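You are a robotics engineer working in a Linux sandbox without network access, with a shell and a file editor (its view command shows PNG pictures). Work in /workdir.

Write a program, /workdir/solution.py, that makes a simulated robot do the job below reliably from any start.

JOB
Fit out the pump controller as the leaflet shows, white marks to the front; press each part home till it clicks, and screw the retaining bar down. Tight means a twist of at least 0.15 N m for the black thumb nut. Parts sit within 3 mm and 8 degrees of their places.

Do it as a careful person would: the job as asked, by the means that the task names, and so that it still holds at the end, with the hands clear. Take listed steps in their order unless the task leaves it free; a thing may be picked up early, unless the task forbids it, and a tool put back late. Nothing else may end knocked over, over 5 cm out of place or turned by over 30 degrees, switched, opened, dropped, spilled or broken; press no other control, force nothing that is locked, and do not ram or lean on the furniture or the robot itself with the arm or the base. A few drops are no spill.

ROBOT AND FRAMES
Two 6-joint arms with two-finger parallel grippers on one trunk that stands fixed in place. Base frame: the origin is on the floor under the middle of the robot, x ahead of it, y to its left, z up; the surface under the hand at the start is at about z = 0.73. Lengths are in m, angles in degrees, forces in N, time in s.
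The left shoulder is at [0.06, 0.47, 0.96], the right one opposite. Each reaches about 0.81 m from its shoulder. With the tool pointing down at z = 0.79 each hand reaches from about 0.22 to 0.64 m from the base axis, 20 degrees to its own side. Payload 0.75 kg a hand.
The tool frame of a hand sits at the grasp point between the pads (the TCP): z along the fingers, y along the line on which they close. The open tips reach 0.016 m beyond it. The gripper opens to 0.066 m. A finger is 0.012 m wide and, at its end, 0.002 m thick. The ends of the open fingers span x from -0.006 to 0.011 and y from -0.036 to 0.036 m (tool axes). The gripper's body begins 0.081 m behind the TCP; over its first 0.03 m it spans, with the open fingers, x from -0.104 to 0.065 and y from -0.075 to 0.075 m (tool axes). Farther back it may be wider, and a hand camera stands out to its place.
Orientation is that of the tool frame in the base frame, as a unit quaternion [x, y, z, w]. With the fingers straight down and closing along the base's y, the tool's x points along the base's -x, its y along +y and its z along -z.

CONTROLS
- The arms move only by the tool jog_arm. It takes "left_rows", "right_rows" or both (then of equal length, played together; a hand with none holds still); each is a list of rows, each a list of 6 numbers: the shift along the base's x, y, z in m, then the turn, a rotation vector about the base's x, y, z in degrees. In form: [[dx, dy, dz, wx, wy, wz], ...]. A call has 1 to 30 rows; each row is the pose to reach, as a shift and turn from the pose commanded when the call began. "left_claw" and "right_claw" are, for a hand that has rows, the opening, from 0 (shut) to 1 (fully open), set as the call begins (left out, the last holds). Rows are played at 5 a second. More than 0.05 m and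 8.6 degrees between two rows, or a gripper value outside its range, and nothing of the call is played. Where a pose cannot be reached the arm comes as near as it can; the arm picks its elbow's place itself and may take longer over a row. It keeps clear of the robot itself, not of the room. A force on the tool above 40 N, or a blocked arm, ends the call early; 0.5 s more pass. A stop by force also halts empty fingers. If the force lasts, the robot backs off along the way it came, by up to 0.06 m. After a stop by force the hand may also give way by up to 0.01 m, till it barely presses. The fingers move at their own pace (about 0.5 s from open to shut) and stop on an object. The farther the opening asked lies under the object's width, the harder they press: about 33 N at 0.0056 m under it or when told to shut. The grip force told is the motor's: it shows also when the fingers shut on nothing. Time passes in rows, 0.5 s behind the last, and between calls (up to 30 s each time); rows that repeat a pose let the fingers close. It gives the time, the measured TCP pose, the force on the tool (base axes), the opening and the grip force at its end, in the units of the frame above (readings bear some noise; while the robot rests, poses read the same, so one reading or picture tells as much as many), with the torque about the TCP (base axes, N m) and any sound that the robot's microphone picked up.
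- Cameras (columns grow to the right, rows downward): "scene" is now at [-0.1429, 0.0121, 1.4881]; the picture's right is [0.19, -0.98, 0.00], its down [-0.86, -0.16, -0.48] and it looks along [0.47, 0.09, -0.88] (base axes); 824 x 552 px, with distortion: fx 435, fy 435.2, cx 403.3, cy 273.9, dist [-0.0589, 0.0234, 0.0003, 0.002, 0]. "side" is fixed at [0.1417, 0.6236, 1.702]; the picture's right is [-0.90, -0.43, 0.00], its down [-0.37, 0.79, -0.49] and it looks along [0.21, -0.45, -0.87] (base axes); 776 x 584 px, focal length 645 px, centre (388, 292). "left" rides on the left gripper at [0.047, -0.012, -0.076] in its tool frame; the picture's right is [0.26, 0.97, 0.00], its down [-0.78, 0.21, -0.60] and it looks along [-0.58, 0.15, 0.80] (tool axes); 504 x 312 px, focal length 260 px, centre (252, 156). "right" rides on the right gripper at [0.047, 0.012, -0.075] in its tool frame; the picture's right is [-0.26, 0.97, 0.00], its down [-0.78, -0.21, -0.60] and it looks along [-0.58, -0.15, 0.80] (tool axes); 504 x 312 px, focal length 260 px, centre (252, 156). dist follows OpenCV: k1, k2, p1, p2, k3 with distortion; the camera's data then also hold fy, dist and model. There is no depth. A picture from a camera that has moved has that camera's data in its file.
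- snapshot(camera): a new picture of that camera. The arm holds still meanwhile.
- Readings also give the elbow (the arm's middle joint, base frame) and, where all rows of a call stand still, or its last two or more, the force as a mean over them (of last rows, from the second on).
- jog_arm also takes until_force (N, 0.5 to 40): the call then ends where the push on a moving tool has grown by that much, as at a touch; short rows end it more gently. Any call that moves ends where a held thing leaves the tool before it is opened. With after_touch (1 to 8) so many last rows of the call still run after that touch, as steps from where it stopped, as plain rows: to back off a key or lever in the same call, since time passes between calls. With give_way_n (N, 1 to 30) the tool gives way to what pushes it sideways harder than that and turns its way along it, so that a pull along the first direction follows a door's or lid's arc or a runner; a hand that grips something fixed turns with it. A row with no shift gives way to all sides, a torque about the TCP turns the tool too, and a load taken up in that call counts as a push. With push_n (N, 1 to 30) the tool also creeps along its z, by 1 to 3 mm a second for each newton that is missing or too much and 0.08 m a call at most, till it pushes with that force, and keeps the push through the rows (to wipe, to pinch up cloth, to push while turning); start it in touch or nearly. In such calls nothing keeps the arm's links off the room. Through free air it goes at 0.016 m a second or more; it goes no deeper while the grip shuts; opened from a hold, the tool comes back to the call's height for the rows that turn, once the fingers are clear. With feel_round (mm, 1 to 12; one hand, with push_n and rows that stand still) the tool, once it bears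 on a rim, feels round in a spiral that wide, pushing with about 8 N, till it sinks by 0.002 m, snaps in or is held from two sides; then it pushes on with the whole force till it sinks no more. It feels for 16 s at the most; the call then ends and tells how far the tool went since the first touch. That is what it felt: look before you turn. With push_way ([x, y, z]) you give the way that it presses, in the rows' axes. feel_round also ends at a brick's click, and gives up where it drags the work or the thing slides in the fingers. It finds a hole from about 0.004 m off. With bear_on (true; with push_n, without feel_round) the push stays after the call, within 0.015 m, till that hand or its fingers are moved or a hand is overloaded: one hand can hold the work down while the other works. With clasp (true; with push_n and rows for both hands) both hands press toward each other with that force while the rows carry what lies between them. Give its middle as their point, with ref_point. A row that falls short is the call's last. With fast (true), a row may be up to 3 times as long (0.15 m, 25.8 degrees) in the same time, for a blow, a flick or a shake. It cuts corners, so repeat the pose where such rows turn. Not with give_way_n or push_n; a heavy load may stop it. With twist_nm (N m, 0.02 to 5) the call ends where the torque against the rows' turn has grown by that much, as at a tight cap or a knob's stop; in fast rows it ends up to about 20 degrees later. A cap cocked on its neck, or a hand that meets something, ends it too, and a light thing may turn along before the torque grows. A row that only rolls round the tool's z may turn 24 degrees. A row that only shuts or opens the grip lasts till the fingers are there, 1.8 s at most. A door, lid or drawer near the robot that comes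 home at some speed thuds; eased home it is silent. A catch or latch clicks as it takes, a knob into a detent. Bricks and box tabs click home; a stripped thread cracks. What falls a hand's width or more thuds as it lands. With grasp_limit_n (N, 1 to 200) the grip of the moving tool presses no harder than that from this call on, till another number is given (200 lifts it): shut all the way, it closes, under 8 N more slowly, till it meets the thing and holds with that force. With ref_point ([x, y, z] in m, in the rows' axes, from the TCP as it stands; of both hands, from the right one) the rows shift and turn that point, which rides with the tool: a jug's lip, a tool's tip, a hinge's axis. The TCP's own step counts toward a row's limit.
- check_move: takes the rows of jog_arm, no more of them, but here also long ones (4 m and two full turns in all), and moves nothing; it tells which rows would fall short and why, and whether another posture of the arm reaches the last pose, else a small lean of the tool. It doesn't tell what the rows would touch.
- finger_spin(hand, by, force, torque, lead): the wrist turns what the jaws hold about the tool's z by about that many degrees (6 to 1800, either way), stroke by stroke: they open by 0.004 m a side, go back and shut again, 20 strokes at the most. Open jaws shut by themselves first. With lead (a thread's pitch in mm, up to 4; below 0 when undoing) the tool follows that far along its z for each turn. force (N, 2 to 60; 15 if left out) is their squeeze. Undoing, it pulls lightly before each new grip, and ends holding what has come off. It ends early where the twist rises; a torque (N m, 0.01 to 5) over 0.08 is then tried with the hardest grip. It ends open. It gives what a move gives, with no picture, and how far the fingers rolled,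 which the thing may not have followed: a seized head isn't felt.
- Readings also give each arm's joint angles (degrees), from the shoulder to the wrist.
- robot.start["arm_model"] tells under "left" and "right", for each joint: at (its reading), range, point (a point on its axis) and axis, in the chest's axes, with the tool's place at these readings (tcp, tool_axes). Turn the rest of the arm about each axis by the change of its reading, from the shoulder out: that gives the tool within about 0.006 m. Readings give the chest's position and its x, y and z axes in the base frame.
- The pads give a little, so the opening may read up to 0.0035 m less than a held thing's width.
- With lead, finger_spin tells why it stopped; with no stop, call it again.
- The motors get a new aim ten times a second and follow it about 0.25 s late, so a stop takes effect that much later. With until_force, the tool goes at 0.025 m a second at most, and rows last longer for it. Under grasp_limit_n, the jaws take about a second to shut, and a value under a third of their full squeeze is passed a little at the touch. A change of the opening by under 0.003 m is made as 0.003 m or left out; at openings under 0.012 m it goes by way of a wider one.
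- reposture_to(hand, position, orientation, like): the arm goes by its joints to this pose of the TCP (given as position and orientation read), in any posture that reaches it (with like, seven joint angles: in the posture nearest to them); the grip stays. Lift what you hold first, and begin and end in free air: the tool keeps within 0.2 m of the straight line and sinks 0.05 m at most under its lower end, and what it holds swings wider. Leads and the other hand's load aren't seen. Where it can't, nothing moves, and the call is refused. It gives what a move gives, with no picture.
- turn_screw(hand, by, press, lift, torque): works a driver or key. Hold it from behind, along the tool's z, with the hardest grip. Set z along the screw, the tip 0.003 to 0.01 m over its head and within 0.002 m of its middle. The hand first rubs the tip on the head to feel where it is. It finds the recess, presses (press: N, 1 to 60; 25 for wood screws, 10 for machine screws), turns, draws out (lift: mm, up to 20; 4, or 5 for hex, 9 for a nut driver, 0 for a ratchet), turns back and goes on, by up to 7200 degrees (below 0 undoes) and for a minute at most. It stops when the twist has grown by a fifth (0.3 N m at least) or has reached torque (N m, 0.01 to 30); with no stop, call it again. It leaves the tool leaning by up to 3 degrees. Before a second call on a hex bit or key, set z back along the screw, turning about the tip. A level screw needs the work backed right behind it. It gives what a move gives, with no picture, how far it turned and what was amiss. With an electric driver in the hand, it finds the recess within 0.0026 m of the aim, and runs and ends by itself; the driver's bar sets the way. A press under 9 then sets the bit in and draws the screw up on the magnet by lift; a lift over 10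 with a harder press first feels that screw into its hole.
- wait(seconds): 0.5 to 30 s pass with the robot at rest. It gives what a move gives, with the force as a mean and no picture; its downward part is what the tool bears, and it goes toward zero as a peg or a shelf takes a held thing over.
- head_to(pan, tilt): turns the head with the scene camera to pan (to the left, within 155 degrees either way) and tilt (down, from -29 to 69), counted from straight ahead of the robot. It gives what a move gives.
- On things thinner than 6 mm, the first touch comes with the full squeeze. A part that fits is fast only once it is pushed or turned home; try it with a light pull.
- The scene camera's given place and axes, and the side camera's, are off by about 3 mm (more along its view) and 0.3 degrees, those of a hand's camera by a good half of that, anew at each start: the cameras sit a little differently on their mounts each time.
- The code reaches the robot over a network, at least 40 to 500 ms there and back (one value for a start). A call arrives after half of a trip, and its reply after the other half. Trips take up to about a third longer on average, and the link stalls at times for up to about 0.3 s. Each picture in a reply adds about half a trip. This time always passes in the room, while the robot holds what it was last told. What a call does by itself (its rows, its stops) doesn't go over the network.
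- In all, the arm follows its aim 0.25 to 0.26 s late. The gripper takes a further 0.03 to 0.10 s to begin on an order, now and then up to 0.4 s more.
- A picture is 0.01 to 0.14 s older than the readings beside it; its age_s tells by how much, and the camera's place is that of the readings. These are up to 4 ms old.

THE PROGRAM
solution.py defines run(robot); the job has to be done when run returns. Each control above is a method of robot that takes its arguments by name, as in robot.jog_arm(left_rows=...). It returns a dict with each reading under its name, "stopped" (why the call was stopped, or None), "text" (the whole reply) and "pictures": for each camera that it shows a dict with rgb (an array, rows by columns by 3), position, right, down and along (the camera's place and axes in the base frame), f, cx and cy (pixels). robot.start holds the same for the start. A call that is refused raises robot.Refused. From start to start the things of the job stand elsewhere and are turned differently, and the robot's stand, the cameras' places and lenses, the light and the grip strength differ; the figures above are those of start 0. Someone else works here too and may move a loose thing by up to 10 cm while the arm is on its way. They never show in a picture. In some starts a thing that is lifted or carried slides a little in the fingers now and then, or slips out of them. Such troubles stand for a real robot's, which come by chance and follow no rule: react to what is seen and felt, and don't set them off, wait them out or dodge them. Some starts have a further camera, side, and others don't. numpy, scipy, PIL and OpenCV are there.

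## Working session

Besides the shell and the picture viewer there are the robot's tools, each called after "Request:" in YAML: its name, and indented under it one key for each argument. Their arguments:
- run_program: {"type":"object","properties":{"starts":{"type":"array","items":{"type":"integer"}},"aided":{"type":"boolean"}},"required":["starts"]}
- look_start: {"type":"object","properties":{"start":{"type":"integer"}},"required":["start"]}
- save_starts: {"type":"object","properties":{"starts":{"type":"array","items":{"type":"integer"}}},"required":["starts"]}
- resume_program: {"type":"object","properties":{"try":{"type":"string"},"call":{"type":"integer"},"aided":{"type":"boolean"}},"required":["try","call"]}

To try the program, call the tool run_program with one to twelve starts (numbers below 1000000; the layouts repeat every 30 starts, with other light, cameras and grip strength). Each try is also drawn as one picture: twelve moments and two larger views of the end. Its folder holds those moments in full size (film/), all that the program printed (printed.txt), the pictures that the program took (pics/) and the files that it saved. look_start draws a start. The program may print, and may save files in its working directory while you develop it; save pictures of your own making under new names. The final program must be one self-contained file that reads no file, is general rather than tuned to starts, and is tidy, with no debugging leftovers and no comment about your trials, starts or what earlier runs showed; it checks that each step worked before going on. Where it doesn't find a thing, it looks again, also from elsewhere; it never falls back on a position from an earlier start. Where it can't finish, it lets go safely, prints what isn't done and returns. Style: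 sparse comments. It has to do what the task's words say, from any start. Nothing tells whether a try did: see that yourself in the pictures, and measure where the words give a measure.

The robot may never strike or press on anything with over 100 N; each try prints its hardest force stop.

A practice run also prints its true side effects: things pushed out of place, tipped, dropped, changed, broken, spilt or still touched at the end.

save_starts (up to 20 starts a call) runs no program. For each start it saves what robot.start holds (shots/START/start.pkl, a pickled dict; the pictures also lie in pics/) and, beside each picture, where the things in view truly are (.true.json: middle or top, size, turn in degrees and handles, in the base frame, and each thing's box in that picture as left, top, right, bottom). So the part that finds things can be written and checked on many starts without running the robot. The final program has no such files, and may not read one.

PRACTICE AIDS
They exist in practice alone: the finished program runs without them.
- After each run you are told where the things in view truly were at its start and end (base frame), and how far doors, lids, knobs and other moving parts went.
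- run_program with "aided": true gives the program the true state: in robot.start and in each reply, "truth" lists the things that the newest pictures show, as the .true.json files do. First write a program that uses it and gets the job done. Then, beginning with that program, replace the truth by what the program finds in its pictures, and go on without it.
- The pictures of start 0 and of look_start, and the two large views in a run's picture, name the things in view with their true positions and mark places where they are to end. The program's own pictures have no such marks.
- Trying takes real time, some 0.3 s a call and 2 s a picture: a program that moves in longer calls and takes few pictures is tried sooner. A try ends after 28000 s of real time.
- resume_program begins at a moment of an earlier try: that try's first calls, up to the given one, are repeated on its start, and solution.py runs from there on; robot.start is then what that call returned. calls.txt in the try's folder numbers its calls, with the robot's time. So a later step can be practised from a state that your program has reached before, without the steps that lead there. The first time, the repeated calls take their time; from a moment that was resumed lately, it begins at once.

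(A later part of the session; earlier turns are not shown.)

```bash
cd /workdir && cat src/place.py src/arm.py
```

```text
BLUE, GREEN, METAL, BLACK, WOOD, WHITE = (105, 145, 180), (60, 115, 70), (200, 205, 205), (45, 43, 45), (215, 170, 120), (235, 235, 235)
TABLE = (195, 200, 190)
CARDS = {'red': (190, 50, 55), 'yellow': (210, 190, 55), 'blue': (45, 78, 170), 'black': (55, 57, 61), 'orange': (210, 115, 50)}
PLUGS = {'green': (85, 185, 110), 'grey': (160, 160, 168)}
SLOT_Y = dict(zip(CARDS, (128, 96, 64, 32, 0)))
RACK_Y = (220, 265, 310, 355, 400)
POSTS = [(38, 156), (38, -28)]
PCB, RIM, POST_TOP, STUD_TOP = 24.2, 34, 115, 135


def keyed(x, y, half, front, back):
    return [(x - half, y - front), (x + half, y - back), (x + half, y + back), (x - half, y + front)]


def socket(x, y, half, front, back, colour):
    outer = oblong(x - half - 3.7, x + half + 3.7, y - back - 3.7, y + back + 3.7)
    return ring(outer, keyed(x, y, half, front, back), PCB, RIM, colour) + [prism(outer, PCB, PCB + 1.5, colour, weight=0)]


def board_solids():
    """The table and the kit board with its rack and cradles, from the frame's middle on the board's top; x is away from the front."""
    S = [box(-195, 135, -440, 440, -2, 0, BLUE, weight=.5), box(-195, 135, -440, 440, -10, -2, (90, 80, 70), weight=0),
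         box(-230, 520, -640, 640, -40, -10, TABLE, weight=0)]
    S += [box(-29.6, 80, y + 1.7 * b, y + 8.7 * b, 0, 19.9, BLACK) for y in RACK_Y for b in (-1, 1)]
    S += [box(-129.8, -80.2, y - 3.9, y + 3.9, 0, 11.8, WOOD) for y in (250, 370)]
    S += [box(-22.9, -7.1, y - 3.6, y + 3.6, 0, 8.6, WOOD) for y in (-218.8, -251.6, -289.3, -322)]
    S += [box(50.4, 70.2, y - 3.6, y + 3.6, 0, 8.6, WOOD) for y in (-220.8, -249.6)]
    S += [box(x - 3.6, x + 3.6, -315, -295.4, 0, 8.6, WOOD) for x in (46.1, 74.8)]
    S += [box(27, 74.4, y - 3.6, y + 3.6, 0, 8.6, WOOD) for y in (-369.6, -401.8)]
    return S + [box(-190.2, -178.2, 265.5, 415.5, -.5, .1, (205, 205, 200), weight=.3), prism(disc(120, -425, 4.7, 8), 0, 2, METAL, weight=0)]


def frame_solids():
    S = [box(-79.8, 79.8, -169.6, 169.6, 6, 21.8, METAL), box(-74.8, 74.8, -164.6, 164.6, 21.8, PCB, GREEN)]
    for name, y in SLOT_Y.items():
        S += [box(-40.6, 24.7, y - 4.9, y + 4.9, PCB, RIM, BLACK), box(-36.5, 20.5, y - 1.9, y + 1.9, 33, 34.1, (220, 170, 70), weight=.5),
              box(-72.4, -59.7, y - 8.5, y + 8.5, 24, PCB + .15, CARDS[name])]
        for a, b in (1, 1), (1, -1), (-1, 1), (-1, -1):
            flare = [(x * a, y + v * b, z) for x in (45.5, 51.5) for v, z in ((1.2, 86), (6.1, 86), (4, 94.3), (6.1, 94.3))]
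            S += [box(45.5 * a, 51 * a, y + 1.2 * b, y + 6.1 * b, 34, 86, (190, 190, 175), weight=.3), Solid(flare, (220, 220, 205), weight=.4)]
    S += [box(50.8 * a, 54.7 * a, -31.6, 159.9, PCB, 87.7, (120, 145, 140)) for a in (-1, 1)]
    for x, y in POSTS:
        S += [prism(disc(x, y, 5.75, 6), PCB, POST_TOP, (150, 120, 20)), prism(disc(x, y, 2.5, 6), POST_TOP, STUD_TOP, METAL, weight=.5)]
    S += socket(-55, -75, 4.35, 9.3, 12.4, PLUGS['green']) + socket(-55, -135, 4.35, 9.3, 12.4, PLUGS['grey'])
    return S + socket(0, -142, 6.35, 7.3, 10.3, BLACK) + socket(52.2, -142, 6.35, 7.3, 10.3, BLACK) + socket(28.1, -80, 20.4, 9.3, 12.3, BLACK)


def fixed_model(frame):
    """Board and frame as one model, for a pose of the frame on the board."""
    return Model(BOARD.solids + [Solid(apply(frame, s.corners * MM) / MM, s.colour, s.weight) for s in FRAME.solids])


BOARD, FRAME = Model(board_solids()), Model(frame_solids())
FIXED, GROUND = fixed_model(pose()), Model(BOARD.solids[:3] + FRAME.solids[:2])


def finger_model(gap):
    blade = [(x, y, 15.15) for x in (-1.07, 8.74) for y in (-.19, 1.54)] + [(25, 4.1, -42), (20.7, 25, -42), (-25.9, 6.54, -55), (-25.9, 20, -55)]
    root = [(x, y, z) for x, z in disc(24.6, -46.8, 5, 8) for y in (6.1, 25.3)] + [(x, y, -78) for x in (17.5, -10) for y in (4.5, 22.5)]
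    return Model([Solid([(x, side * (gap / MM / 2 + y), z) for x, y, z in corners], BLACK, weight)
                  for side in (-1, 1) for corners, weight in ((blade, 1), (root, 0))])


class FingerOutline(Outline):
    """The fingers are darker than whatever lies behind them."""

    def __init__(self, pic, things):
        super().__init__(pic, things)
        self.step[:] = np.where(np.isfinite(trace(things, pic.rays(self.px + self.across))[0]), -80, 80)[:, None]
        self.weights = self.weights * ~self.crease


OPEN = .066
FINGER = Model(finger_model(0).solids[2:]).skin(7)
FINGER = np.vstack([FINGER[FINGER[:, 2] < .008], np.c_[tuple(grid([-2, 2, 6, 10], [0, 2.5], [9, 13, 16]))] * MM])
PALM_BOXES = [box(-22, 22, -75, 75, -105, -81, BLACK), box(-104, -22, -23, 23, -132, -94, BLACK), box(22, 65, -22, 22, -100, -72, BLACK)]
PALM = Model(PALM_BOXES).skin(16)
EDGES = [np.vstack([model.corners, model.points]) for model in (Model(finger_model(0).solids[2:3], 9), Model(PALM_BOXES, 30))]


def hand_points(gap, finger=FINGER, palm=PALM):
    finger = finger + Y * gap / 2
    return np.vstack([finger, finger * [1, -1, 1], palm])


class Room:
    """Things to keep clear of, as (model, pose) pairs."""

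    def __init__(self, things):
        self.things = things

    def clearance(self, points, within=.02):
        """The least distance of each set of points from the things."""
        least = np.full(points.shape[:-2], within)
        low, high = points.reshape(-1, 3).min(0) - within, points.reshape(-1, 3).max(0) + within
        for model, T in self.things:
            corners = apply(T, model.corners)
            if np.all(corners.min(0) < high) and np.all(corners.max(0) > low):
                least = np.minimum(least, model.distance(apply(inv(T), points), within).min(-1))
        return least

    def reliefs(self):
        """Heights in cells of 1 mm, with every thing widened by 1, 5 and 40 mm."""
        top = np.full((1200, 1600), -.01, 'f4')
        for c in sorted((apply(T, s.corners * MM) for model, T in self.things for s in model.solids), key=lambda c: c[:, 2].max()):
            cv2.fillConvexPoly(top, cv2.convexHull(np.rint(c[:, 1::-1] / MM + [800, 600]).astype('i4')), float(c[:, 2].max()))
        return [cv2.dilate(top, np.ones((2 * k + 1,) * 2)) for k in (1, 4, 40)]

    def headroom(self, points, *reliefs):
        """How far each set of points stays above some of the reliefs."""
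        i, j = (np.clip(points[..., k] * 1000 + (middle + .5), 0, 2 * middle - 1).astype('i4') for k, middle in enumerate((600, 800)))
        return [(points[..., 2] - self.reliefs[k].take(i * 1600 + j)).min(-1) for k in reliefs]


class Sense:
    """Learns where an arm truly is, on the board, from pictures taken with its camera."""
    OFFSET = (np.array([2, 2, 2, 3.5, 3, 3.5]) * DEG) ** 2
    LOCAL = (np.array([.1, .15, .15, .25, .25, .25]) * DEG) ** 2
    PLAY = (np.array([.03, .04, .04, .08, .08, .08]) * DEG) ** 2
    STAND, MOUNT = doubt(4, [.1, .1, .3]), doubt(.4, .2)

    def __init__(self, hand, base, mount):
        self.hand, self.told_base, self.told_mount = hand, base, mount
        self.base, self.mount = base, mount
        self.seen, self.pulls, self.stand_error, self.mount_error = [], np.zeros((0, 6)), np.zeros(6), np.zeros(6)

    def likeness(self, q):
        """The covariance of each joint's error at q with that at the postures seen."""
        known = np.reshape([s[0] for s in self.seen], (-1, 6))
        apart = norm((q[..., None, :] - known) / (np.array([25, 20, 25, 40, 30, 70]) * DEG))[..., None]
        return self.OFFSET + self.LOCAL * (1 + 1.7 * apart) * np.exp(-1.7 * apart)

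    def error(self, q):
        return (self.likeness(q) * self.pulls).sum(-2) if len(self.pulls) else np.zeros(q.shape)

    def tool(self, q):
        return self.base @ chain(self.hand, q + self.error(q))[2]

    def joints(self, T):
        true = solve(self.hand, inv(self.base) @ T)
        return true - self.error(true - self.pulls.sum(0) * self.OFFSET)

    def rates(self, q):
        points, axes, T = chain(self.hand, q + self.error(q))
        return adjoint(self.base) @ np.vstack([np.cross(points, axes).T, axes.T]), adjoint(self.base @ T @ self.mount)

    def kinship(self, S, A, likeness):
        return (np.einsum('aj,nj,nbj->anb', S, likeness, self.S) + np.einsum('aj,nbj->anb', A @ self.MOUNT, self.A) + self.STAND[:, None]).reshape(6, -1)

    def spread(self, q):
        """The covariance of the camera's pose, as a twist in the board's axes."""
        S, A = self.rates(q)
        spread = S * (self.OFFSET + self.LOCAL + self.PLAY) @ S.T + A @ self.MOUNT @ A.T + self.STAND
        if self.seen:
            k = self.kinship(S, A, self.likeness(q))
            spread = spread - k @ np.linalg.solve(self.gram, k.T)
        return (spread + spread.T) / 2

    def learn(self, q, camera, noise):
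        self.pulls = np.vstack([self.pulls, np.zeros(6)])
        self.seen.append((q, camera, noise))
        if len(self.seen) > 70:
            oldest = int(np.argmin([min(norm(a[0] - b[0]) for b in self.seen[i + 1:]) for i, a in enumerate(self.seen[:-1])]))
            self.pulls[-1] = self.pulls[oldest]
            self.pulls = np.delete(self.pulls, oldest, 0)
            del self.seen[oldest]
        for _ in range(3 if len(self.seen) < 5 else 1):
            self.S, self.A = map(np.array, zip(*(self.rates(s[0]) for s in self.seen)))
            self.gram, misses = np.vstack([self.kinship(S, A, self.likeness(s[0])) for S, A, s in zip(self.S, self.A, self.seen)]), []
            for i, ((at, place, noise), S, A) in enumerate(zip(self.seen, self.S, self.A)):
                self.gram[6 * i:6 * i + 6, 6 * i:6 * i + 6] += noise + S * self.PLAY @ S.T
                misses.append(unscrew(place @ inv(self.tool(at) @ self.mount)) + S @ self.error(at) + A @ self.mount_error + self.stand_error)
            pulls = np.linalg.solve(self.gram, np.ravel(misses)).reshape(-1, 6)
            self.pulls = np.einsum('naj,na->nj', self.S, pulls)
            self.stand_error, self.mount_error = self.STAND @ pulls.sum(0), self.MOUNT @ np.einsum('naj,na->j', self.A, pulls)
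            self.base, self.mount = screw(self.stand_error) @ self.told_base, self.told_mount @ screw(self.mount_error)


class Arm:
    """Moves one arm to true poses on the board, making up for the sag and the friction of its joints."""
    SAG, FRICTION, DRAG = np.array([[0, 2.29, 1.73, 7.9, 4.8, 0], [.07, .04, .39, .1, .15, .13], [0, 1.55, 0, 2.8, 0, 0]]) * DEG
    STIFFNESS = np.array([1.8, 4.8, 5, .7, 2, .15]) / DEG
    LAG_DOUBT = np.array([[.03, .12, .15, .08, .1, .05], [.04, .12, .1, .05, .06, .05]]).T[..., None] ** 2 * np.eye(2)

    def __init__(self, robot, hand):
        self.robot, self.hand = robot, hand
        self.clicks = 0
        self.read(robot.start)
        self.lag, self.lag_spread = np.zeros((6, 2)), self.LAG_DOUBT.copy()
        self.aim = self.aim_for(self.q, 0)
        self.thing, self.grasp, self.width = None, None, 0
        pic = Picture(robot.start['pictures'][hand])
        self.told_mount = inv(chain(hand, self.q)[2]) @ pic.told
        fit = Fit(pic, [(finger_model(self.gap), inv(self.told_mount))], doubt(1.5, .1), spans=(12, 8, 5, 3, 2), edges_of=FingerOutline)
        self.sense = Sense(hand, pose(), inv(fit.pose))

    def read(self, reply):
        self.reply, told = reply, {key[len(self.hand) + 1:]: value for key, value in reply.items() if key.startswith(self.hand)}
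        self.gap, self.grip, self.force, self.torque = told['finger_gap'], told['grip_force'], np.array(told['force']), np.array(told['ft_torque'])
        self.clicks += any(line.startswith('heard') and ('snap' in line or 'click' in line) for line in reply.get('text', '').splitlines())
        q = np.delete(told['joint angles'], 2) * DEG * SIGN[self.hand]
        T, read = chain(self.hand, q)[2], pose(told['position'], Rotation.from_quat(told['orientation']).as_matrix())
        weights = 1 / np.r_[[.1 * MM] * 3, [.07 * DEG] * 3, [.04 * DEG] * 6]
        miss = np.r_[(read - T)[:3, 3], turn_between(T, read), np.zeros(6)]
        self.q = q + np.linalg.lstsq(np.vstack([jacobian(self.hand, q), np.eye(6)]) * weights[:, None], miss * weights, rcond=None)[0]

    @property
    def tool(self):
        return self.sense.tool(self.q)

    @property
    def twist(self):
        """The torque about the vertical that the last joint works against."""
        axis = chain(self.hand, self.q)[2][:3, 2]
        return self.torque @ axis / axis[2]

    @property
    def load(self):
        return apply(self.grasp, self.thing.kind.skin) if self.thing else ()

    def slack(self, T):
        """How far (degrees) the joints stay inside their ranges at these poses."""
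        true = solve(self.hand, inv(self.sense.base) @ T)
        q = true - self.sense.pulls.sum(0) * self.sense.OFFSET
        return np.minimum(np.minimum(q - LOWEST, HIGHEST - q).min(-1), true[..., 2] - LOWEST[2]) / DEG

    def clearance(self, T, room, gap=None, load=(), within=.02):
        """The least distance of hand, forearm and load from the room at these tool poses."""
        points = np.vstack([hand_points(self.gap if gap is None else gap), np.reshape(load, (-1, 3))])
        joints = apply(self.sense.base, chain(self.hand, solve(self.hand, inv(self.sense.base) @ T))[0])
        forearm = joints[..., 3:4, :] + np.linspace(0, 1, 7)[:, None] * (joints[..., 2:3, :] - joints[..., 3:4, :])
        links = np.concatenate([apply(T, np.outer([-.13, -.165], Z)), forearm], -2)
        return np.minimum(room.clearance(apply(T, points), within), room.clearance(links, within + .042) - .042)

    def play(self, aims, claw=None, **options):
        """Sends joint aims as rows; tells why the arm stopped, if it did."""
        if claw is not None:
            options[self.hand + '_claw'] = float(np.clip(claw / OPEN, 0, 1))
        way = np.array([self.aim] + list(aims))
        shift, angle = gap_between(chain(self.hand, way[:-1])[2], chain(self.hand, way[1:])[2])
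        aims = np.vstack([np.linspace(a, b, int(parts) + 2)[1:] for a, b, parts in zip(way, way[1:], np.maximum(shift / 46, angle / 8.1))])
        for first in range(0, len(aims), 30):
            some = aims[first:first + 30]
            A, T = chain(self.hand, self.aim)[2], chain(self.hand, some)[2]
            rows = np.c_[(T - A)[:, :3, 3], turn_between(A, T) / DEG].round(6).tolist()
            self.read(self.robot.jog_arm(**{self.hand + '_rows': rows}, **options))
            self.aim = some[-1]
            if self.reply['stopped']:
                self.aim = self.q.copy()
                return self.reply['stopped']
            if 'out of reach' in self.reply['text']:
                return 'out of reach'

    def spaced(self, way, step, turn):
        """Postures along a way of postures, no farther apart than step (mm) and turn (degrees)."""
        share = np.linspace(0, len(way) - 1, 30 * len(way))
        fine = np.stack([np.interp(share, np.arange(len(way)), joint) for joint in np.transpose(way)], -1)
        T = chain(self.hand, fine)[2]
        shift, angle = gap_between(T[:-1], T[1:])
        length = np.r_[0, np.cumsum(np.maximum(np.maximum(shift / step, angle / turn), np.abs(np.diff(fine, axis=0)).max(1) / DEG / turn / 1.3))]
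        return np.stack([np.interp(np.linspace(0, length[-1], int(length[-1]) + 2), length, joint) for joint in fine.T], -1)

    def aim_for(self, q, sides):
        """The aim that brings each joint to q when it comes there upward (1) or downward (-1)."""
        points, axes, T = chain(self.hand, q)
        lever = np.cross(axes, .3 * T[:3, 3] + .7 * points[3] - points)[:, 2]
        return q + self.SAG * lever + self.lag[:, 0] + sides * (self.FRICTION + self.DRAG * np.abs(lever) + self.lag[:, 1])

    def learn_lag(self, sides, gone, noise):
        self.lag_spread += (self.LAG_DOUBT - self.lag_spread) * min(.03 + gone, .6)
        miss = self.aim - self.aim_for(self.q, sides)
        if np.abs(miss).max() < .8 * DEG:
            h = np.c_[np.ones(6), sides] * np.abs(sides)[:, None]
            gain = np.einsum('jab,jb->ja', self.lag_spread, h)
            gain /= (gain * h).sum(1, keepdims=True) + noise ** 2
            limit = 3 * DEG * np.sqrt(self.LAG_DOUBT.sum(-1))
            self.lag = np.clip(self.lag + gain * miss[:, None], -limit, limit)
            self.lag_spread -= np.einsum('ja,jb,jbc->jac', gain, h, self.lag_spread)

    def follow(self, way, step=35, turn=7, rest=1, **options):
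        """Goes along a way of postures."""
        way = self.spaced([self.q] + list(way), step, turn)
        aims, gone = [], np.zeros(6)
        for change, q in zip(np.diff(way, axis=0), way[1:]):
            gone = np.where(change * gone > 0, gone, 0) + change
            aims.append(self.aim_for(q, np.sign(gone) * (np.abs(gone) > .04 * DEG)))
        stopped = self.play(aims + aims[-1:] * rest, **options)
        if not stopped:
            self.learn_lag(np.sign(gone) * (np.abs(gone) > .3 * DEG), norm(way[-1] - way[0]), .2)
        return stopped

    def reposture(self, aim):
        """Goes to a joint aim in free air, more exactly than by rows."""
        T = chain(self.hand, aim)[2]
        self.read(self.robot.reposture_to(hand=self.hand, position=T[:3, 3].tolist(), orientation=Rotation.from_matrix(T[:3, :3]).as_quat().tolist(),
                                          like=np.insert(aim * SIGN[self.hand] / DEG, 2, 0).tolist()))
        self.aim = aim

    def settle(self, T, within=1., tries=4, points=np.zeros((1, 3))):
        """Corrects the pose in free air until some points of the tool are off by less than `within` mm; height counts less."""
        for left in range(tries, -1, -1):
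            off = norm((apply(self.tool, points) - apply(T, points)) * [1, 1, .4]).max() / MM
            if not left or (off < within and gap_between(self.tool, T)[1] < .25 + .3 * within):
                return off
            goal = self.sense.joints(T)
            sides = np.sign(goal - self.q) * (np.abs(goal - self.q) > .025 * DEG)
            try:
                self.reposture(self.aim_for(goal, sides))
                self.learn_lag(sides, 0, .06)
            except self.robot.Refused:
                self.follow([goal], step=8, turn=3)

    def glide(self, T, step=8, turn=4, **options):
        """Moves the tool in a straight line."""
        shift, angle = gap_between(self.tool, T)
        return self.follow(self.sense.joints(between(self.tool, T, np.linspace(0, 1, int(shift / 10 + angle / 5) + 2)[1:])), step, turn, **options)

    def bear(self, T, force, point):
        """Makes for a pose and presses straight down there with a point of the tool."""
        wanted = np.r_[Z, np.cross(self.tool[:3, :3] @ point, Z)] * force
        strain = jacobian(self.hand, self.q).T @ (np.r_[self.force, self.torque] - wanted) / self.STIFFNESS
        aim = self.aim + self.sense.joints(T) - self.q + strain
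        return self.play(list(self.spaced([self.aim, aim], 5, 2)[1:]) + [aim] * 2)

    def feel(self, reach, force):
        """Feels round for an opening under the held thing."""
        self.play([self.aim] * 3, push_n=force, push_way=[0, 0, -1], feel_round=reach)
        self.take_aim()

    def take_aim(self):
        """Reckons the aim from the strain on the joints, after the robot has moved it by itself."""
        self.aim = self.aim_for(self.q, 0) - jacobian(self.hand, self.q).T @ np.r_[self.force, self.torque] / self.STIFFNESS

    def route(self, T, room, gap):
        """A way of postures to T that keeps clear of the room."""
        ends = np.array([self.q, self.sense.joints(T)])
        poses = self.sense.tool(ends)
        room_at_ends = self.clearance(poses, room, gap, self.load)

        def passable(way, margin):
            at = self.sense.tool(self.spaced(way, 12, 4))
            gone = np.array([gap_between(at, end)[0] for end in poses]) * MM
            needed = np.minimum((room_at_ends[:, None] - 1.5 * MM + 10 * margin * gone).min(0), margin)
            return np.all(self.clearance(at, room, gap, self.load) >= needed) and self.slack(at).min() > min(self.slack(poses).min(), 0) - 3

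        def raised(q, height):
            T = shifted(self.sense.tool(q), Z * height)
            return self.sense.joints(T) if self.slack(T) > 0 else q - np.array([0, 2.5, -1, 0, 1.5, 0]) * height

        ways = [[ends[0], raised(ends[0], a), raised(ends[1], b), ends[1]] for a, b in sorted(zip(*grid(*[[0, .03, .07, .12, .18]] * 2)), key=sum)]
        for _ in range(100):
            lifted = [self.sense.joints(shifted(T, rng.uniform(0, .1) * Z - rng.uniform(0, .05) * T[:3, 2])) for T in poses]
            via = np.clip(raised(ends.mean(0), .1) + rng.normal(size=6) * np.array([15, 15, 15, 20, 20, 30]) * DEG, LOWEST, HIGHEST)
            ways.append([ends[0], lifted[0], via, lifted[1], ends[1]])
        for margin, way in itertools.product((.015, .006), ways if room_at_ends[1] > 0 else []):
            if passable(way, margin):
                return way[1:]
        raise Trouble('no free way for the %s arm' % self.hand)

    def travel(self, T, room, gap=None):
        if self.follow(self.route(T, room, gap), claw=gap):
            raise Trouble('the %s arm was stopped on its way' % self.hand)

    def claw(self, gap, **options):
        self.play([self.aim], claw=gap, **options)

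    def snap(self):
        """A picture with the camera's pose on the board, as far as it is known; the fingers are masked."""
        pic = Picture(self.robot.snapshot(camera=self.hand)['pictures'][self.hand])
        self.q = solve(self.hand, pic.told @ inv(self.told_mount))
        pic.hidden = pic.cover(finger_model(self.gap), inv(self.sense.mount), 4)
        pic.place, pic.spread = self.tool @ self.sense.mount, self.sense.spread(self.q)
        return pic
```

```bash
cd /workdir && cat src/parts.py src/find.py
```

```text
PAD_X, TIP = 3.8 * MM, 15.15 * MM
UPRIGHT, ON_FRONT, ON_BACK, ON_LEFT, ON_RIGHT, ON_TOP = np.eye(3), rot(Y, -90), rot(Y, 90), rot(X, -90), rot(X, 90), rot(X, 180)


class Kind:
    """A part's shape in its seated axes, the faces it may rest on with their oddness, and the ways to grip it."""

    def __init__(self, solids, centre, faces, grips, depths, yaws=np.arange(0, 360, 15), lift=.03, spare=.011, seat_tilt=22, likenesses=(0,),
                 entry=.0083, drop=0, racked=False, tips=((0, 0, -8.3),), flips=(X, Y, Z)):
        self.model, self.centre, self.faces, self.yaws = Model(solids), np.array(centre) * MM, faces, yaws
        self.lift, self.spare, self.seat_tilt, self.likenesses = lift, spare, seat_tilt, pose(R=rot(Z, likenesses))
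        liking = np.array([3 if R is UPRIGHT else odd == 0 for R, odd in faces])
        self.liking = liking / liking.sum()
        self.skin = self.model.skin(6)
        self.top = Z * self.model.high[:, 2].max()
        self.radius = norm(self.skin - self.centre).max()
        self.flips = [pose(self.centre + .002 * Z, rot(axis, 180)) @ pose(-self.centre - .002 * Z) for axis in flips]
        self.highest = .007 if racked else entry - .001
        self.grips, self.depths, self.entry, self.drop, self.racked, self.tips = grips, depths, entry, drop, racked, np.array(tips) * MM

    def holds(self):
        """Tool poses in the part's axes, with the width gripped and a cost for each."""
        poses, widths, costs = [], [], []
        for axis, point, width, cost in self.grips:
            side, angle, depth = grid([-1, 1], np.arange(0, 360, 5), np.arange(len(self.depths)))
            y, z = np.outer(side, axis), rot(axis, angle) @ (X if axis is Z else -Z)
            T = pose(np.array(point) * MM, np.stack([np.cross(y, z), y, z], -1))
            T = T @ pose(np.outer(np.array(self.depths)[depth] * MM - TIP, Z) - PAD_X * X)
            free = self.model.distance(apply(T, hand_points((width + 4) * MM)), MM).min(-1) > 0
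            poses += [T[free]]
            widths += [width * MM] * free.sum()
            costs += [cost + (depth[free] / (len(self.depths) - 1)) ** 2 * 2.5]
        return np.concatenate(poses), np.array(widths), np.concatenate(costs)

    def opening(self, width):
        return min(width + self.spare, OPEN)

    def resting(self, R, place):
        """Poses turned by R with the centre over a place and the lowest point at its height."""
        corners = (self.model.corners - self.centre) @ np.swapaxes(R, -1, -2)
        return pose(place - R @ self.centre - corners[..., 2:].min(-2) * Z, R)


def plug_kind(colour):
    solids = [box(-7.7, 7.7, -15.35, 15.35, 0, 17.6, colour), prism(keyed(0, 0, 4, 9, 12.05), -8.3, 0, colour),
              box(-8.2, -4.4, -14.7, 14.7, 11.4, 17.95, (215, 215, 215))]
    solids += [prism(disc(2.1, y, 2.5, 6), 16.6, 18, (200, 200, 200)) for y in (-11.45, -3.8, 3.8, 11.45)]
    faces = [(ON_FRONT, 0), (UPRIGHT, .02), (ON_BACK, .04), (ON_TOP, .05), (ON_LEFT, .05), (ON_RIGHT, .05)]
    return Kind(solids, (0, 0, 7.5), faces, [(Y, (0, 0, 9.5), 31, 0), (X, (0, 0, 9.5), 16, .5), (Z, (0, 0, 4.8), 26, 6)], (7, 5, 3))


def card_kind(colour):
    solids = [box(-50, 50, -.9, .9, 8, 88, (35, 80, 50)), box(-36, 20, -.9, .9, 0, 8, (150, 120, 40), weight=.5),
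              box(-30, 21.8, -6.8, 6.8, 84.5, 105.8, colour), box(-30.4, -20.8, -7.4, 7.4, 92.2, 106.8, WHITE)]
    grips = [(Y, (x, 0, 96), 14, cost) for x, cost in ((-4, 0), (-13, .5), (9, .5))] + [(X, (-4.4, 0, 99), 52, 6)]
    return Kind(solids, (-1, 0, 58), [(rot(X, 86.2), 0), (rot(X, -86.2), 0)], grips, (9, 6), lift=.075, entry=.0537, racked=True,
                tips=[(-50, 0, 8), (50, 0, 8)], flips=[Z])


AMBER, STEEL = (185, 135, 60), (185, 185, 190)
RELAY = Kind([box(-10.2, 10.2, -13.75, 13.75, 5.1, 34.6, AMBER), box(-10.35, 10.35, -13.9, 13.9, 0, 5.1, BLACK),
              prism(keyed(0, 0, 6.1, 7, 10.1), -8.2, 0, METAL), box(-10.6, -5, -8, 8, 29, 35.2, WHITE, weight=.5)], (0, 0, 15),
             [(ON_FRONT, 0), (UPRIGHT, .02), (ON_BACK, .04), (ON_TOP, .05), (ON_LEFT, .05), (ON_RIGHT, .05)],
             [(Y, (0, 0, 18), 28, 0), (X, (0, 0, 18), 21, .5), (Z, (0, 0, 13.2), 43, 6)], (8, 5.5, 3))
FINS = [box(-19.1, 28.2, y - 1, y + 1, *z, colour, weight) for y in np.linspace(-18.25, 18.25, 7)
        for z, colour, weight in (((44.5, 54.75), (140, 140, 145), .08), ((54.75, 54.85), (210, 210, 212), .25))]
SUPPLY = Kind([box(-28.75, 28.75, -19.5, 19.5, 0, 44.5, STEEL), prism(keyed(0, 0, 20, 9, 12), -8.2, 0, BLACK),
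               box(-29.5, -20.9, -12.2, 12.2, 29.9, 45.2, WHITE, weight=.7)] + FINS, (0, 0, 24),
              [(ON_LEFT, 0), (UPRIGHT, .02), (ON_RIGHT, .02), (ON_FRONT, .05), (ON_BACK, .05), (ON_TOP, .05)],
              [(Y, (0, 0, 25), 40, 0), (X, (0, 0, 25), 58, 1)], (10, 6, 3))
BAR = Kind([box(-9, 9, -102, 102, 0, 8, (215, 215, 220))] + [prism(disc(0, y, 3.2, 8), -.05, 8.05, BLACK) for y in (-92, 92)], (0, 0, 4),
           [(UPRIGHT, 0), (ON_FRONT, .05)], [(X, (0, y, 4), 18, (y / 25) ** 2) for y in range(-64, 65, 16)], (4.5, 3), np.arange(0, 180, 5),
           spare=.005, seat_tilt=40, likenesses=(0, 180), entry=.02, drop=.006, tips=[(0, -92, 0), (0, 92, 0)], flips=())
NUT = Kind([prism(disc(0, 0, 11.3, 20), 0, 13.7, (55, 55, 58)), prism(disc(0, 0, 2.7, 8), -.05, 13.75, (10, 10, 10))], (0, 0, 7),
           [(UPRIGHT, 0)], [(rot(Z, a) @ Y, (0, 0, 8), 23, 0) for a in range(0, 180, 15)], (5, 3), np.zeros(1), spare=.009, seat_tilt=25,
           entry=.012, drop=.004, tips=[(0, 0, 0)], flips=())


class Thing:
    """A part, where it belongs and what is known of where it is."""

    def __init__(self, name, kind, look, seat, stands=()):
        self.name, self.kind, self.look, self.seat, self.stands = name, kind, look, pose(np.array(seat) * MM), stands
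        self.pose, self.rough, self.merit, self.done = None, True, 0, False
        self.last_seen, self.ruled_out, self.stops, self.shunned, self.doubts = None, [], [], [], 0

    @property
    def centre(self):
        return apply(self.pose, self.kind.centre)


def kit():
    """The parts in the order of the leaflet."""
    rack = [pose(np.array([25, y, 0]) * MM, rot(Z, yaw)) for y in RACK_Y for yaw in (0, 180)]
    return ([Thing(name + ' plug', plug_kind(colour), name, (-55, y, RIM)) for (name, colour), y in zip(PLUGS.items(), (-75, -135))]
            + [Thing(name + ' relay', RELAY, 'amber', (x, -142, RIM)) for name, x in (('rear', 52.2), ('front', 0))]
            + [Thing('supply module', SUPPLY, 'steel', (28.1, -80, RIM))]
            + [Thing(name + ' card', card_kind(colour), 'card', (0, SLOT_Y[name], 26), rack) for name, colour in CARDS.items()]
            + [Thing('retaining bar', BAR, 'bar', (38, 64, POST_TOP), [pose([-.105, .31, .0118])])]
            + [Thing(name + ' thumb nut', NUT, 'black', (x, y, POST_TOP + 8)) for name, (x, y) in zip(('left', 'right'), POSTS)])


TABLE_Z = .73


def find_frame(pic):
    """The frame's pose in the base frame and how well it fits, from a picture of the scene camera."""
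    x, y = np.meshgrid(np.arange(.1, .9, .004), np.arange(-.7, .7, .004), indexing='ij')
    px = pic.pixels(apply(inv(pic.told), np.stack([x, y, x * 0 + TABLE_Z + .034], -1)))
    r, g, b = np.moveaxis(pic.sample(px, pic.rgb).astype('f4'), -1, 0)
    green = ((g > 1.25 * r + 4) & (g > 1.12 * b + 4) & pic.shows(px)).astype('f4')
    u, v = np.meshgrid(*[np.arange(-.2, .201, .004)] * 2, indexing='ij')
    guesses = []
    for yaw in range(-45, 46, 5):
        out = (np.abs(np.stack([u, v], -1) @ rot(Z, yaw)[:2, :2]) - [.075, .165]).max(-1)
        match = cv2.filter2D(green, -1, (1. * (out < .02) - 2 * (out < .02) * (out > 0)).astype('f4'), borderType=cv2.BORDER_CONSTANT)
        guesses.append((match.max(), yaw, x.flat[match.argmax()], y.flat[match.argmax()]))
    fits = [best_fit(pic, [(FIXED, inv(pic.told) @ pose([x, y, TABLE_Z + .01], rot(Z, yaw)))], doubt([15, 15, 5], [.3, .3, 3]))
            for _, yaw, x, y in sorted(guesses)[-2:]]
    fit = max(fits, key=lambda f: f.score)
    T = pic.told @ fit.pose
    return pose(T[:3, 3], rot(Z, np.arctan2(T[1, 0], T[0, 0]) / DEG)), fit.score


def seen_from(camera, things):
    return [(model, inv(camera) @ T) for model, T in things]


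class Map:
    """A placed picture seen from above, to find where it shows more than the known things."""
    CELL = 2 * MM

    def __init__(self, pic):
        x, y = np.meshgrid(np.arange(-.24, .21, self.CELL), np.arange(-.56, .56, self.CELL), indexing='ij')
        self.pic, self.points = pic, np.stack([x, y, x * 0 + .012], -1)
        q = apply(inv(pic.place), self.points)
        self.px = pic.pixels(q)
        shown = pic.shows(self.px) & (q[..., 2] > .02)
        due = np.zeros(q.shape, 'f4')
        due[shown] = np.nan_to_num(np.vstack([trace([(pic.fixed, inv(pic.place))], rays)[1] for rays in np.array_split(unit(q[shown]), 8)]))
        tone = np.log(pic.sample(self.px, cv2.GaussianBlur(pic.rgb.astype('f4'), (0, 0), .7)) + 20) - pic.cast
        self.strange = shown * np.clip(norm(tone - np.log(due + 20)) / .5 - 1, 0, .3)
        for colour in BLUE, TABLE, GREEN:
            ground = cv2.erode(np.all(due == colour, -1).astype('u1'), np.ones((3, 3))) > 0
            if ground.any():
                off = tone - np.median(tone[ground], 0)
                around = np.where(ground[..., None], off, rng.normal(size=tone.shape) * .3)
                off -= (cv2.medianBlur(np.clip(around * 128 + 128, 0, 255).astype('u1'), 61) - 128.) / 128
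                light = off.mean(-1)
                self.strange[ground] = np.clip(np.hypot(norm(off - light[..., None]) / .11, light / .28) - .6, 0, 1)[ground]
        self.strange[(np.abs(y - .064) < .11) & (np.abs(x - .03) < .11)] *= .3
        r, g, b = np.moveaxis(tone, -1, 0)
        green, amber, dark, pale = (np.clip(value + .5, 0, 1) for value in (
            (g - np.maximum(r, b) - .18) / .15, (r - b - .6) / .25, (4.7 - tone.max(-1)) / .2, (.27 - np.abs(r - b - .03)) / .15))
        plain = pale * (1 - green)
        self.looks = {'green': (green, 9, .5), 'amber': (amber, 11, .3), 'grey': (plain * (1 - dark), 9, 1.2),
                      'steel': ((1 - green) * (1 - amber) * (1 - .3 * dark), 26, .2), 'black': (dark * plain, 8, 1.2),
                      'card': (1 - plain * (1 - dark), 38, .3), 'bar': (plain * (1 - dark), 60, 0)}

    def blobs(self, look, known, last_seen):
        """The likeliest places of a part with this look."""
        share, radius, apart = self.looks[look]
        share = share * self.strange
        for model, T in known:
            share = share * (self.pic.sample(self.px, self.pic.cover(model, inv(self.pic.place) @ T, 2).astype('u1')) == 0)
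        inner, outer = (cv2.GaussianBlur(share.astype('f4'), (0, 0), k * radius * MM / self.CELL) for k in (.55, 1.4))
        match = (inner - apart * outer) * np.clip(1.2 - (np.abs(self.points[..., :2] - [-.03, 0]) - [.165, .44]).max(-1) / .1, .3, 1)
        tops = np.flatnonzero((match > .06) & (match == cv2.dilate(match, np.ones((radius + 1,) * 2))))
        if last_seen is not None:
            match *= 1 + (norm(self.points - last_seen) < .12)
        return self.points.reshape(-1, 3)[tops[np.argsort(-match.flat[tops])]]


def colour_cast(pic, things):
    """How much brighter each colour of the picture is than that of the model, as a logarithm."""
    px = np.c_[tuple(grid(*[np.linspace(4, n - 5, 40) for n in pic.size]))]
    px = px[pic.shows(px)]
    due = trace(seen_from(pic.place, things), pic.rays(px))[1]
    ground = np.all(due == BLUE, 1) | np.all(due == GREEN, 1)
    return np.median(np.log((pic.sample(px, pic.rgb)[ground] + 20.) / (due[ground] + 20)), 0) if ground.sum() > 25 else np.zeros(3)


def at_centre(kind, T, shift, turn):
    """A covariance in a part's own axes from deviations along and about the board's axes at its centre."""
    return carried(inv(T) @ pose(apply(T, kind.centre)), doubt(shift, turn))


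def grounded(pic, kind, T):
    """The pose moved along the line of sight until the part touches the fixed things."""
    poses = shifted(T, np.outer(np.arange(-15, 15, .25) * MM, unit(apply(T, kind.centre) - pic.place[:3, 3])))
    touching = pic.fixed.distance(apply(poses, kind.skin), MM).min(1) < -.1 * MM
    return poses[touching.argmax() if touching.any() else -1]


def colour_match(pic, things):
    """How far the visible surfaces of the first thing have their colours, whatever the shading."""
    model, T = things[0]
    px = np.argwhere(pic.cover(model, T, 0) & ~pic.hidden)[:, ::-1]
    px = px[::len(px) // 900 + 1]
    _, due, _, thing = trace(things, pic.rays(px))
    px, due = px[thing == 0], due[thing == 0]
    if len(px) < 20:
        return 0
    off = np.log(pic.sample(px, pic.rgb) + 20.) - pic.cast - np.log(due + 20)
    light = off.mean(1)
    _, which, counts = np.unique(due, axis=0, return_inverse=True, return_counts=True)
    return np.average(np.exp(-.5 * (norm(off - light[:, None]) / .25) ** 2 - .5 * ((light + .15) / .5) ** 4), weights=counts[which.ravel()] ** -.6)


def part_fit(pic, kind, T, others, spread, spans=None, odd=0):
    """The fit of a part near a pose on the board, with a merit from its edges and its colours."""
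    things = seen_from(pic.place, [(kind.model, T)] + others)
    fit = Fit(pic, things, spread, spans=spans) if spans else best_fit(pic, things, spread)
    fit.on_board, fit.colour = pic.place @ fit.pose, colour_match(pic, [(kind.model, fit.pose)] + things[1:])
    sunk = -pic.fixed.distance(apply(fit.on_board, kind.skin), MM).min() / MM
    fit.merit = fit.score + .5 * fit.colour - .003 * fit.surprise - odd - .04 * np.clip(sunk - 1, 0, 5)
    return fit


def rest_fit(pic, kind, T, others, lean_odd=.04):
    """The fit of a part near a pose: standing in the rack, lying as flat as that, or leaning on something."""
    def fit_near(T, spread, *options):
        return part_fit(pic, kind, T, others, spread + carried(inv(T), pic.spread), *options)

    if kind.racked and T[2, 2] > .9:
        return fit_near(T, doubt([2, .6, .5], [2, .5, .8]))
    flat = fit_near(T, at_centre(kind, T, [3, 3, .3], [.5, .5, 10]), (7, 4, 2.5, 2))
    T = grounded(pic, kind, fit_near(T, at_centre(kind, T, 3, [7, 7, 10]), (7, 4, 2.5)).on_board)
    return max(flat, fit_near(T, at_centre(kind, T, [2, 2, .3], 4), (3, 2), lean_odd), key=lambda f: f.merit)


def flipped_fits(pic, kind, T, others):
    """The fits of a part that lies as T does, but the other way round."""
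    return [part_fit(pic, kind, S, others, at_centre(kind, S, [2.5, 2.5, .5], [1, 1, 3]) + carried(inv(S), pic.spread))
            for S in (T @ flip for flip in kind.flips)
            for S in [shifted(S, Z * (apply(T, kind.model.corners)[:, 2].min() - apply(S, kind.model.corners)[:, 2].min()))]]


def locate(pic, kind, point, others):
    """The best fit of a part that is seen about at a point, in any of its resting poses."""
    camera = inv(pic.place)
    place = np.r_[point[:2], max(.5 - GROUND.cast(np.r_[point[:2], .5], -Z[None])[0][0], -.01)]
    blur = float(np.clip(np.round(.0018 * pic.f[0] / norm(apply(camera, place))), 2, 4))
    shifts = np.c_[tuple(grid(*[np.arange(-7, 8) * np.clip(kind.radius / 15, .002, .004)] * 2, [0]))]
    guesses = []
    for R, odd in kind.faces:
        poses = kind.resting(rot(Z, kind.yaws) @ R, place)
        sight = pic.place[:3, 3] - place
        for T in shifted(poses, sight * [1, 1, 0] * (apply(poses[0], kind.centre)[2] - point[2]) / sight[2]):
            edges = Outline(pic, seen_from(pic.place, [(kind.model, T), (GROUND, pose())]), most=60)
            if len(edges.px) > 20:
                px = pic.pixels(apply(camera @ T, edges.points)[:, None] + shifts @ camera[:3, :3].T)
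                step = edges.across[:, None] * blur
                r = edges.response(pic.sample(px + step, pic.blurred(blur)) - pic.sample(px - step, pic.blurred(blur)))
                score = edges.weights @ np.where(pic.shows(px), r / (r + 25), .15) / edges.weights.sum()
                guesses.append((score.max() - odd / 2, odd, shifted(T, shifts[score.argmax()])))
    fits = [(rest_fit(pic, kind, T, others), odd) for _, odd, T in sorted(guesses, key=lambda g: -g[0])[:10]]
    return max(fits, key=lambda f: f[0].merit - f[1], default=[None])[0]


def read_rack(pic, cards):
    """Gives each card the place in the rack, and the way round, whose colours suit it best."""
    stands = cards[0].stands
    suits = np.array([[max(colour_match(pic, seen_from(pic.place, [(card.kind.model, T @ pose(R=rot(X, lean))), (FIXED, pose())]
                                                       + [(card.kind.model, S) for S in stands[::2] if gap_between(S, T)[0] > 1]))
                           for lean in (-1.5, 1.5)) for T in stands] for card in cards]).reshape(len(cards), -1, 2)
    for card, slot in zip(*linear_sum_assignment(-suits.max(2))):
        cards[card].pose = stands[2 * slot + suits[card, slot].argmax()]
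```

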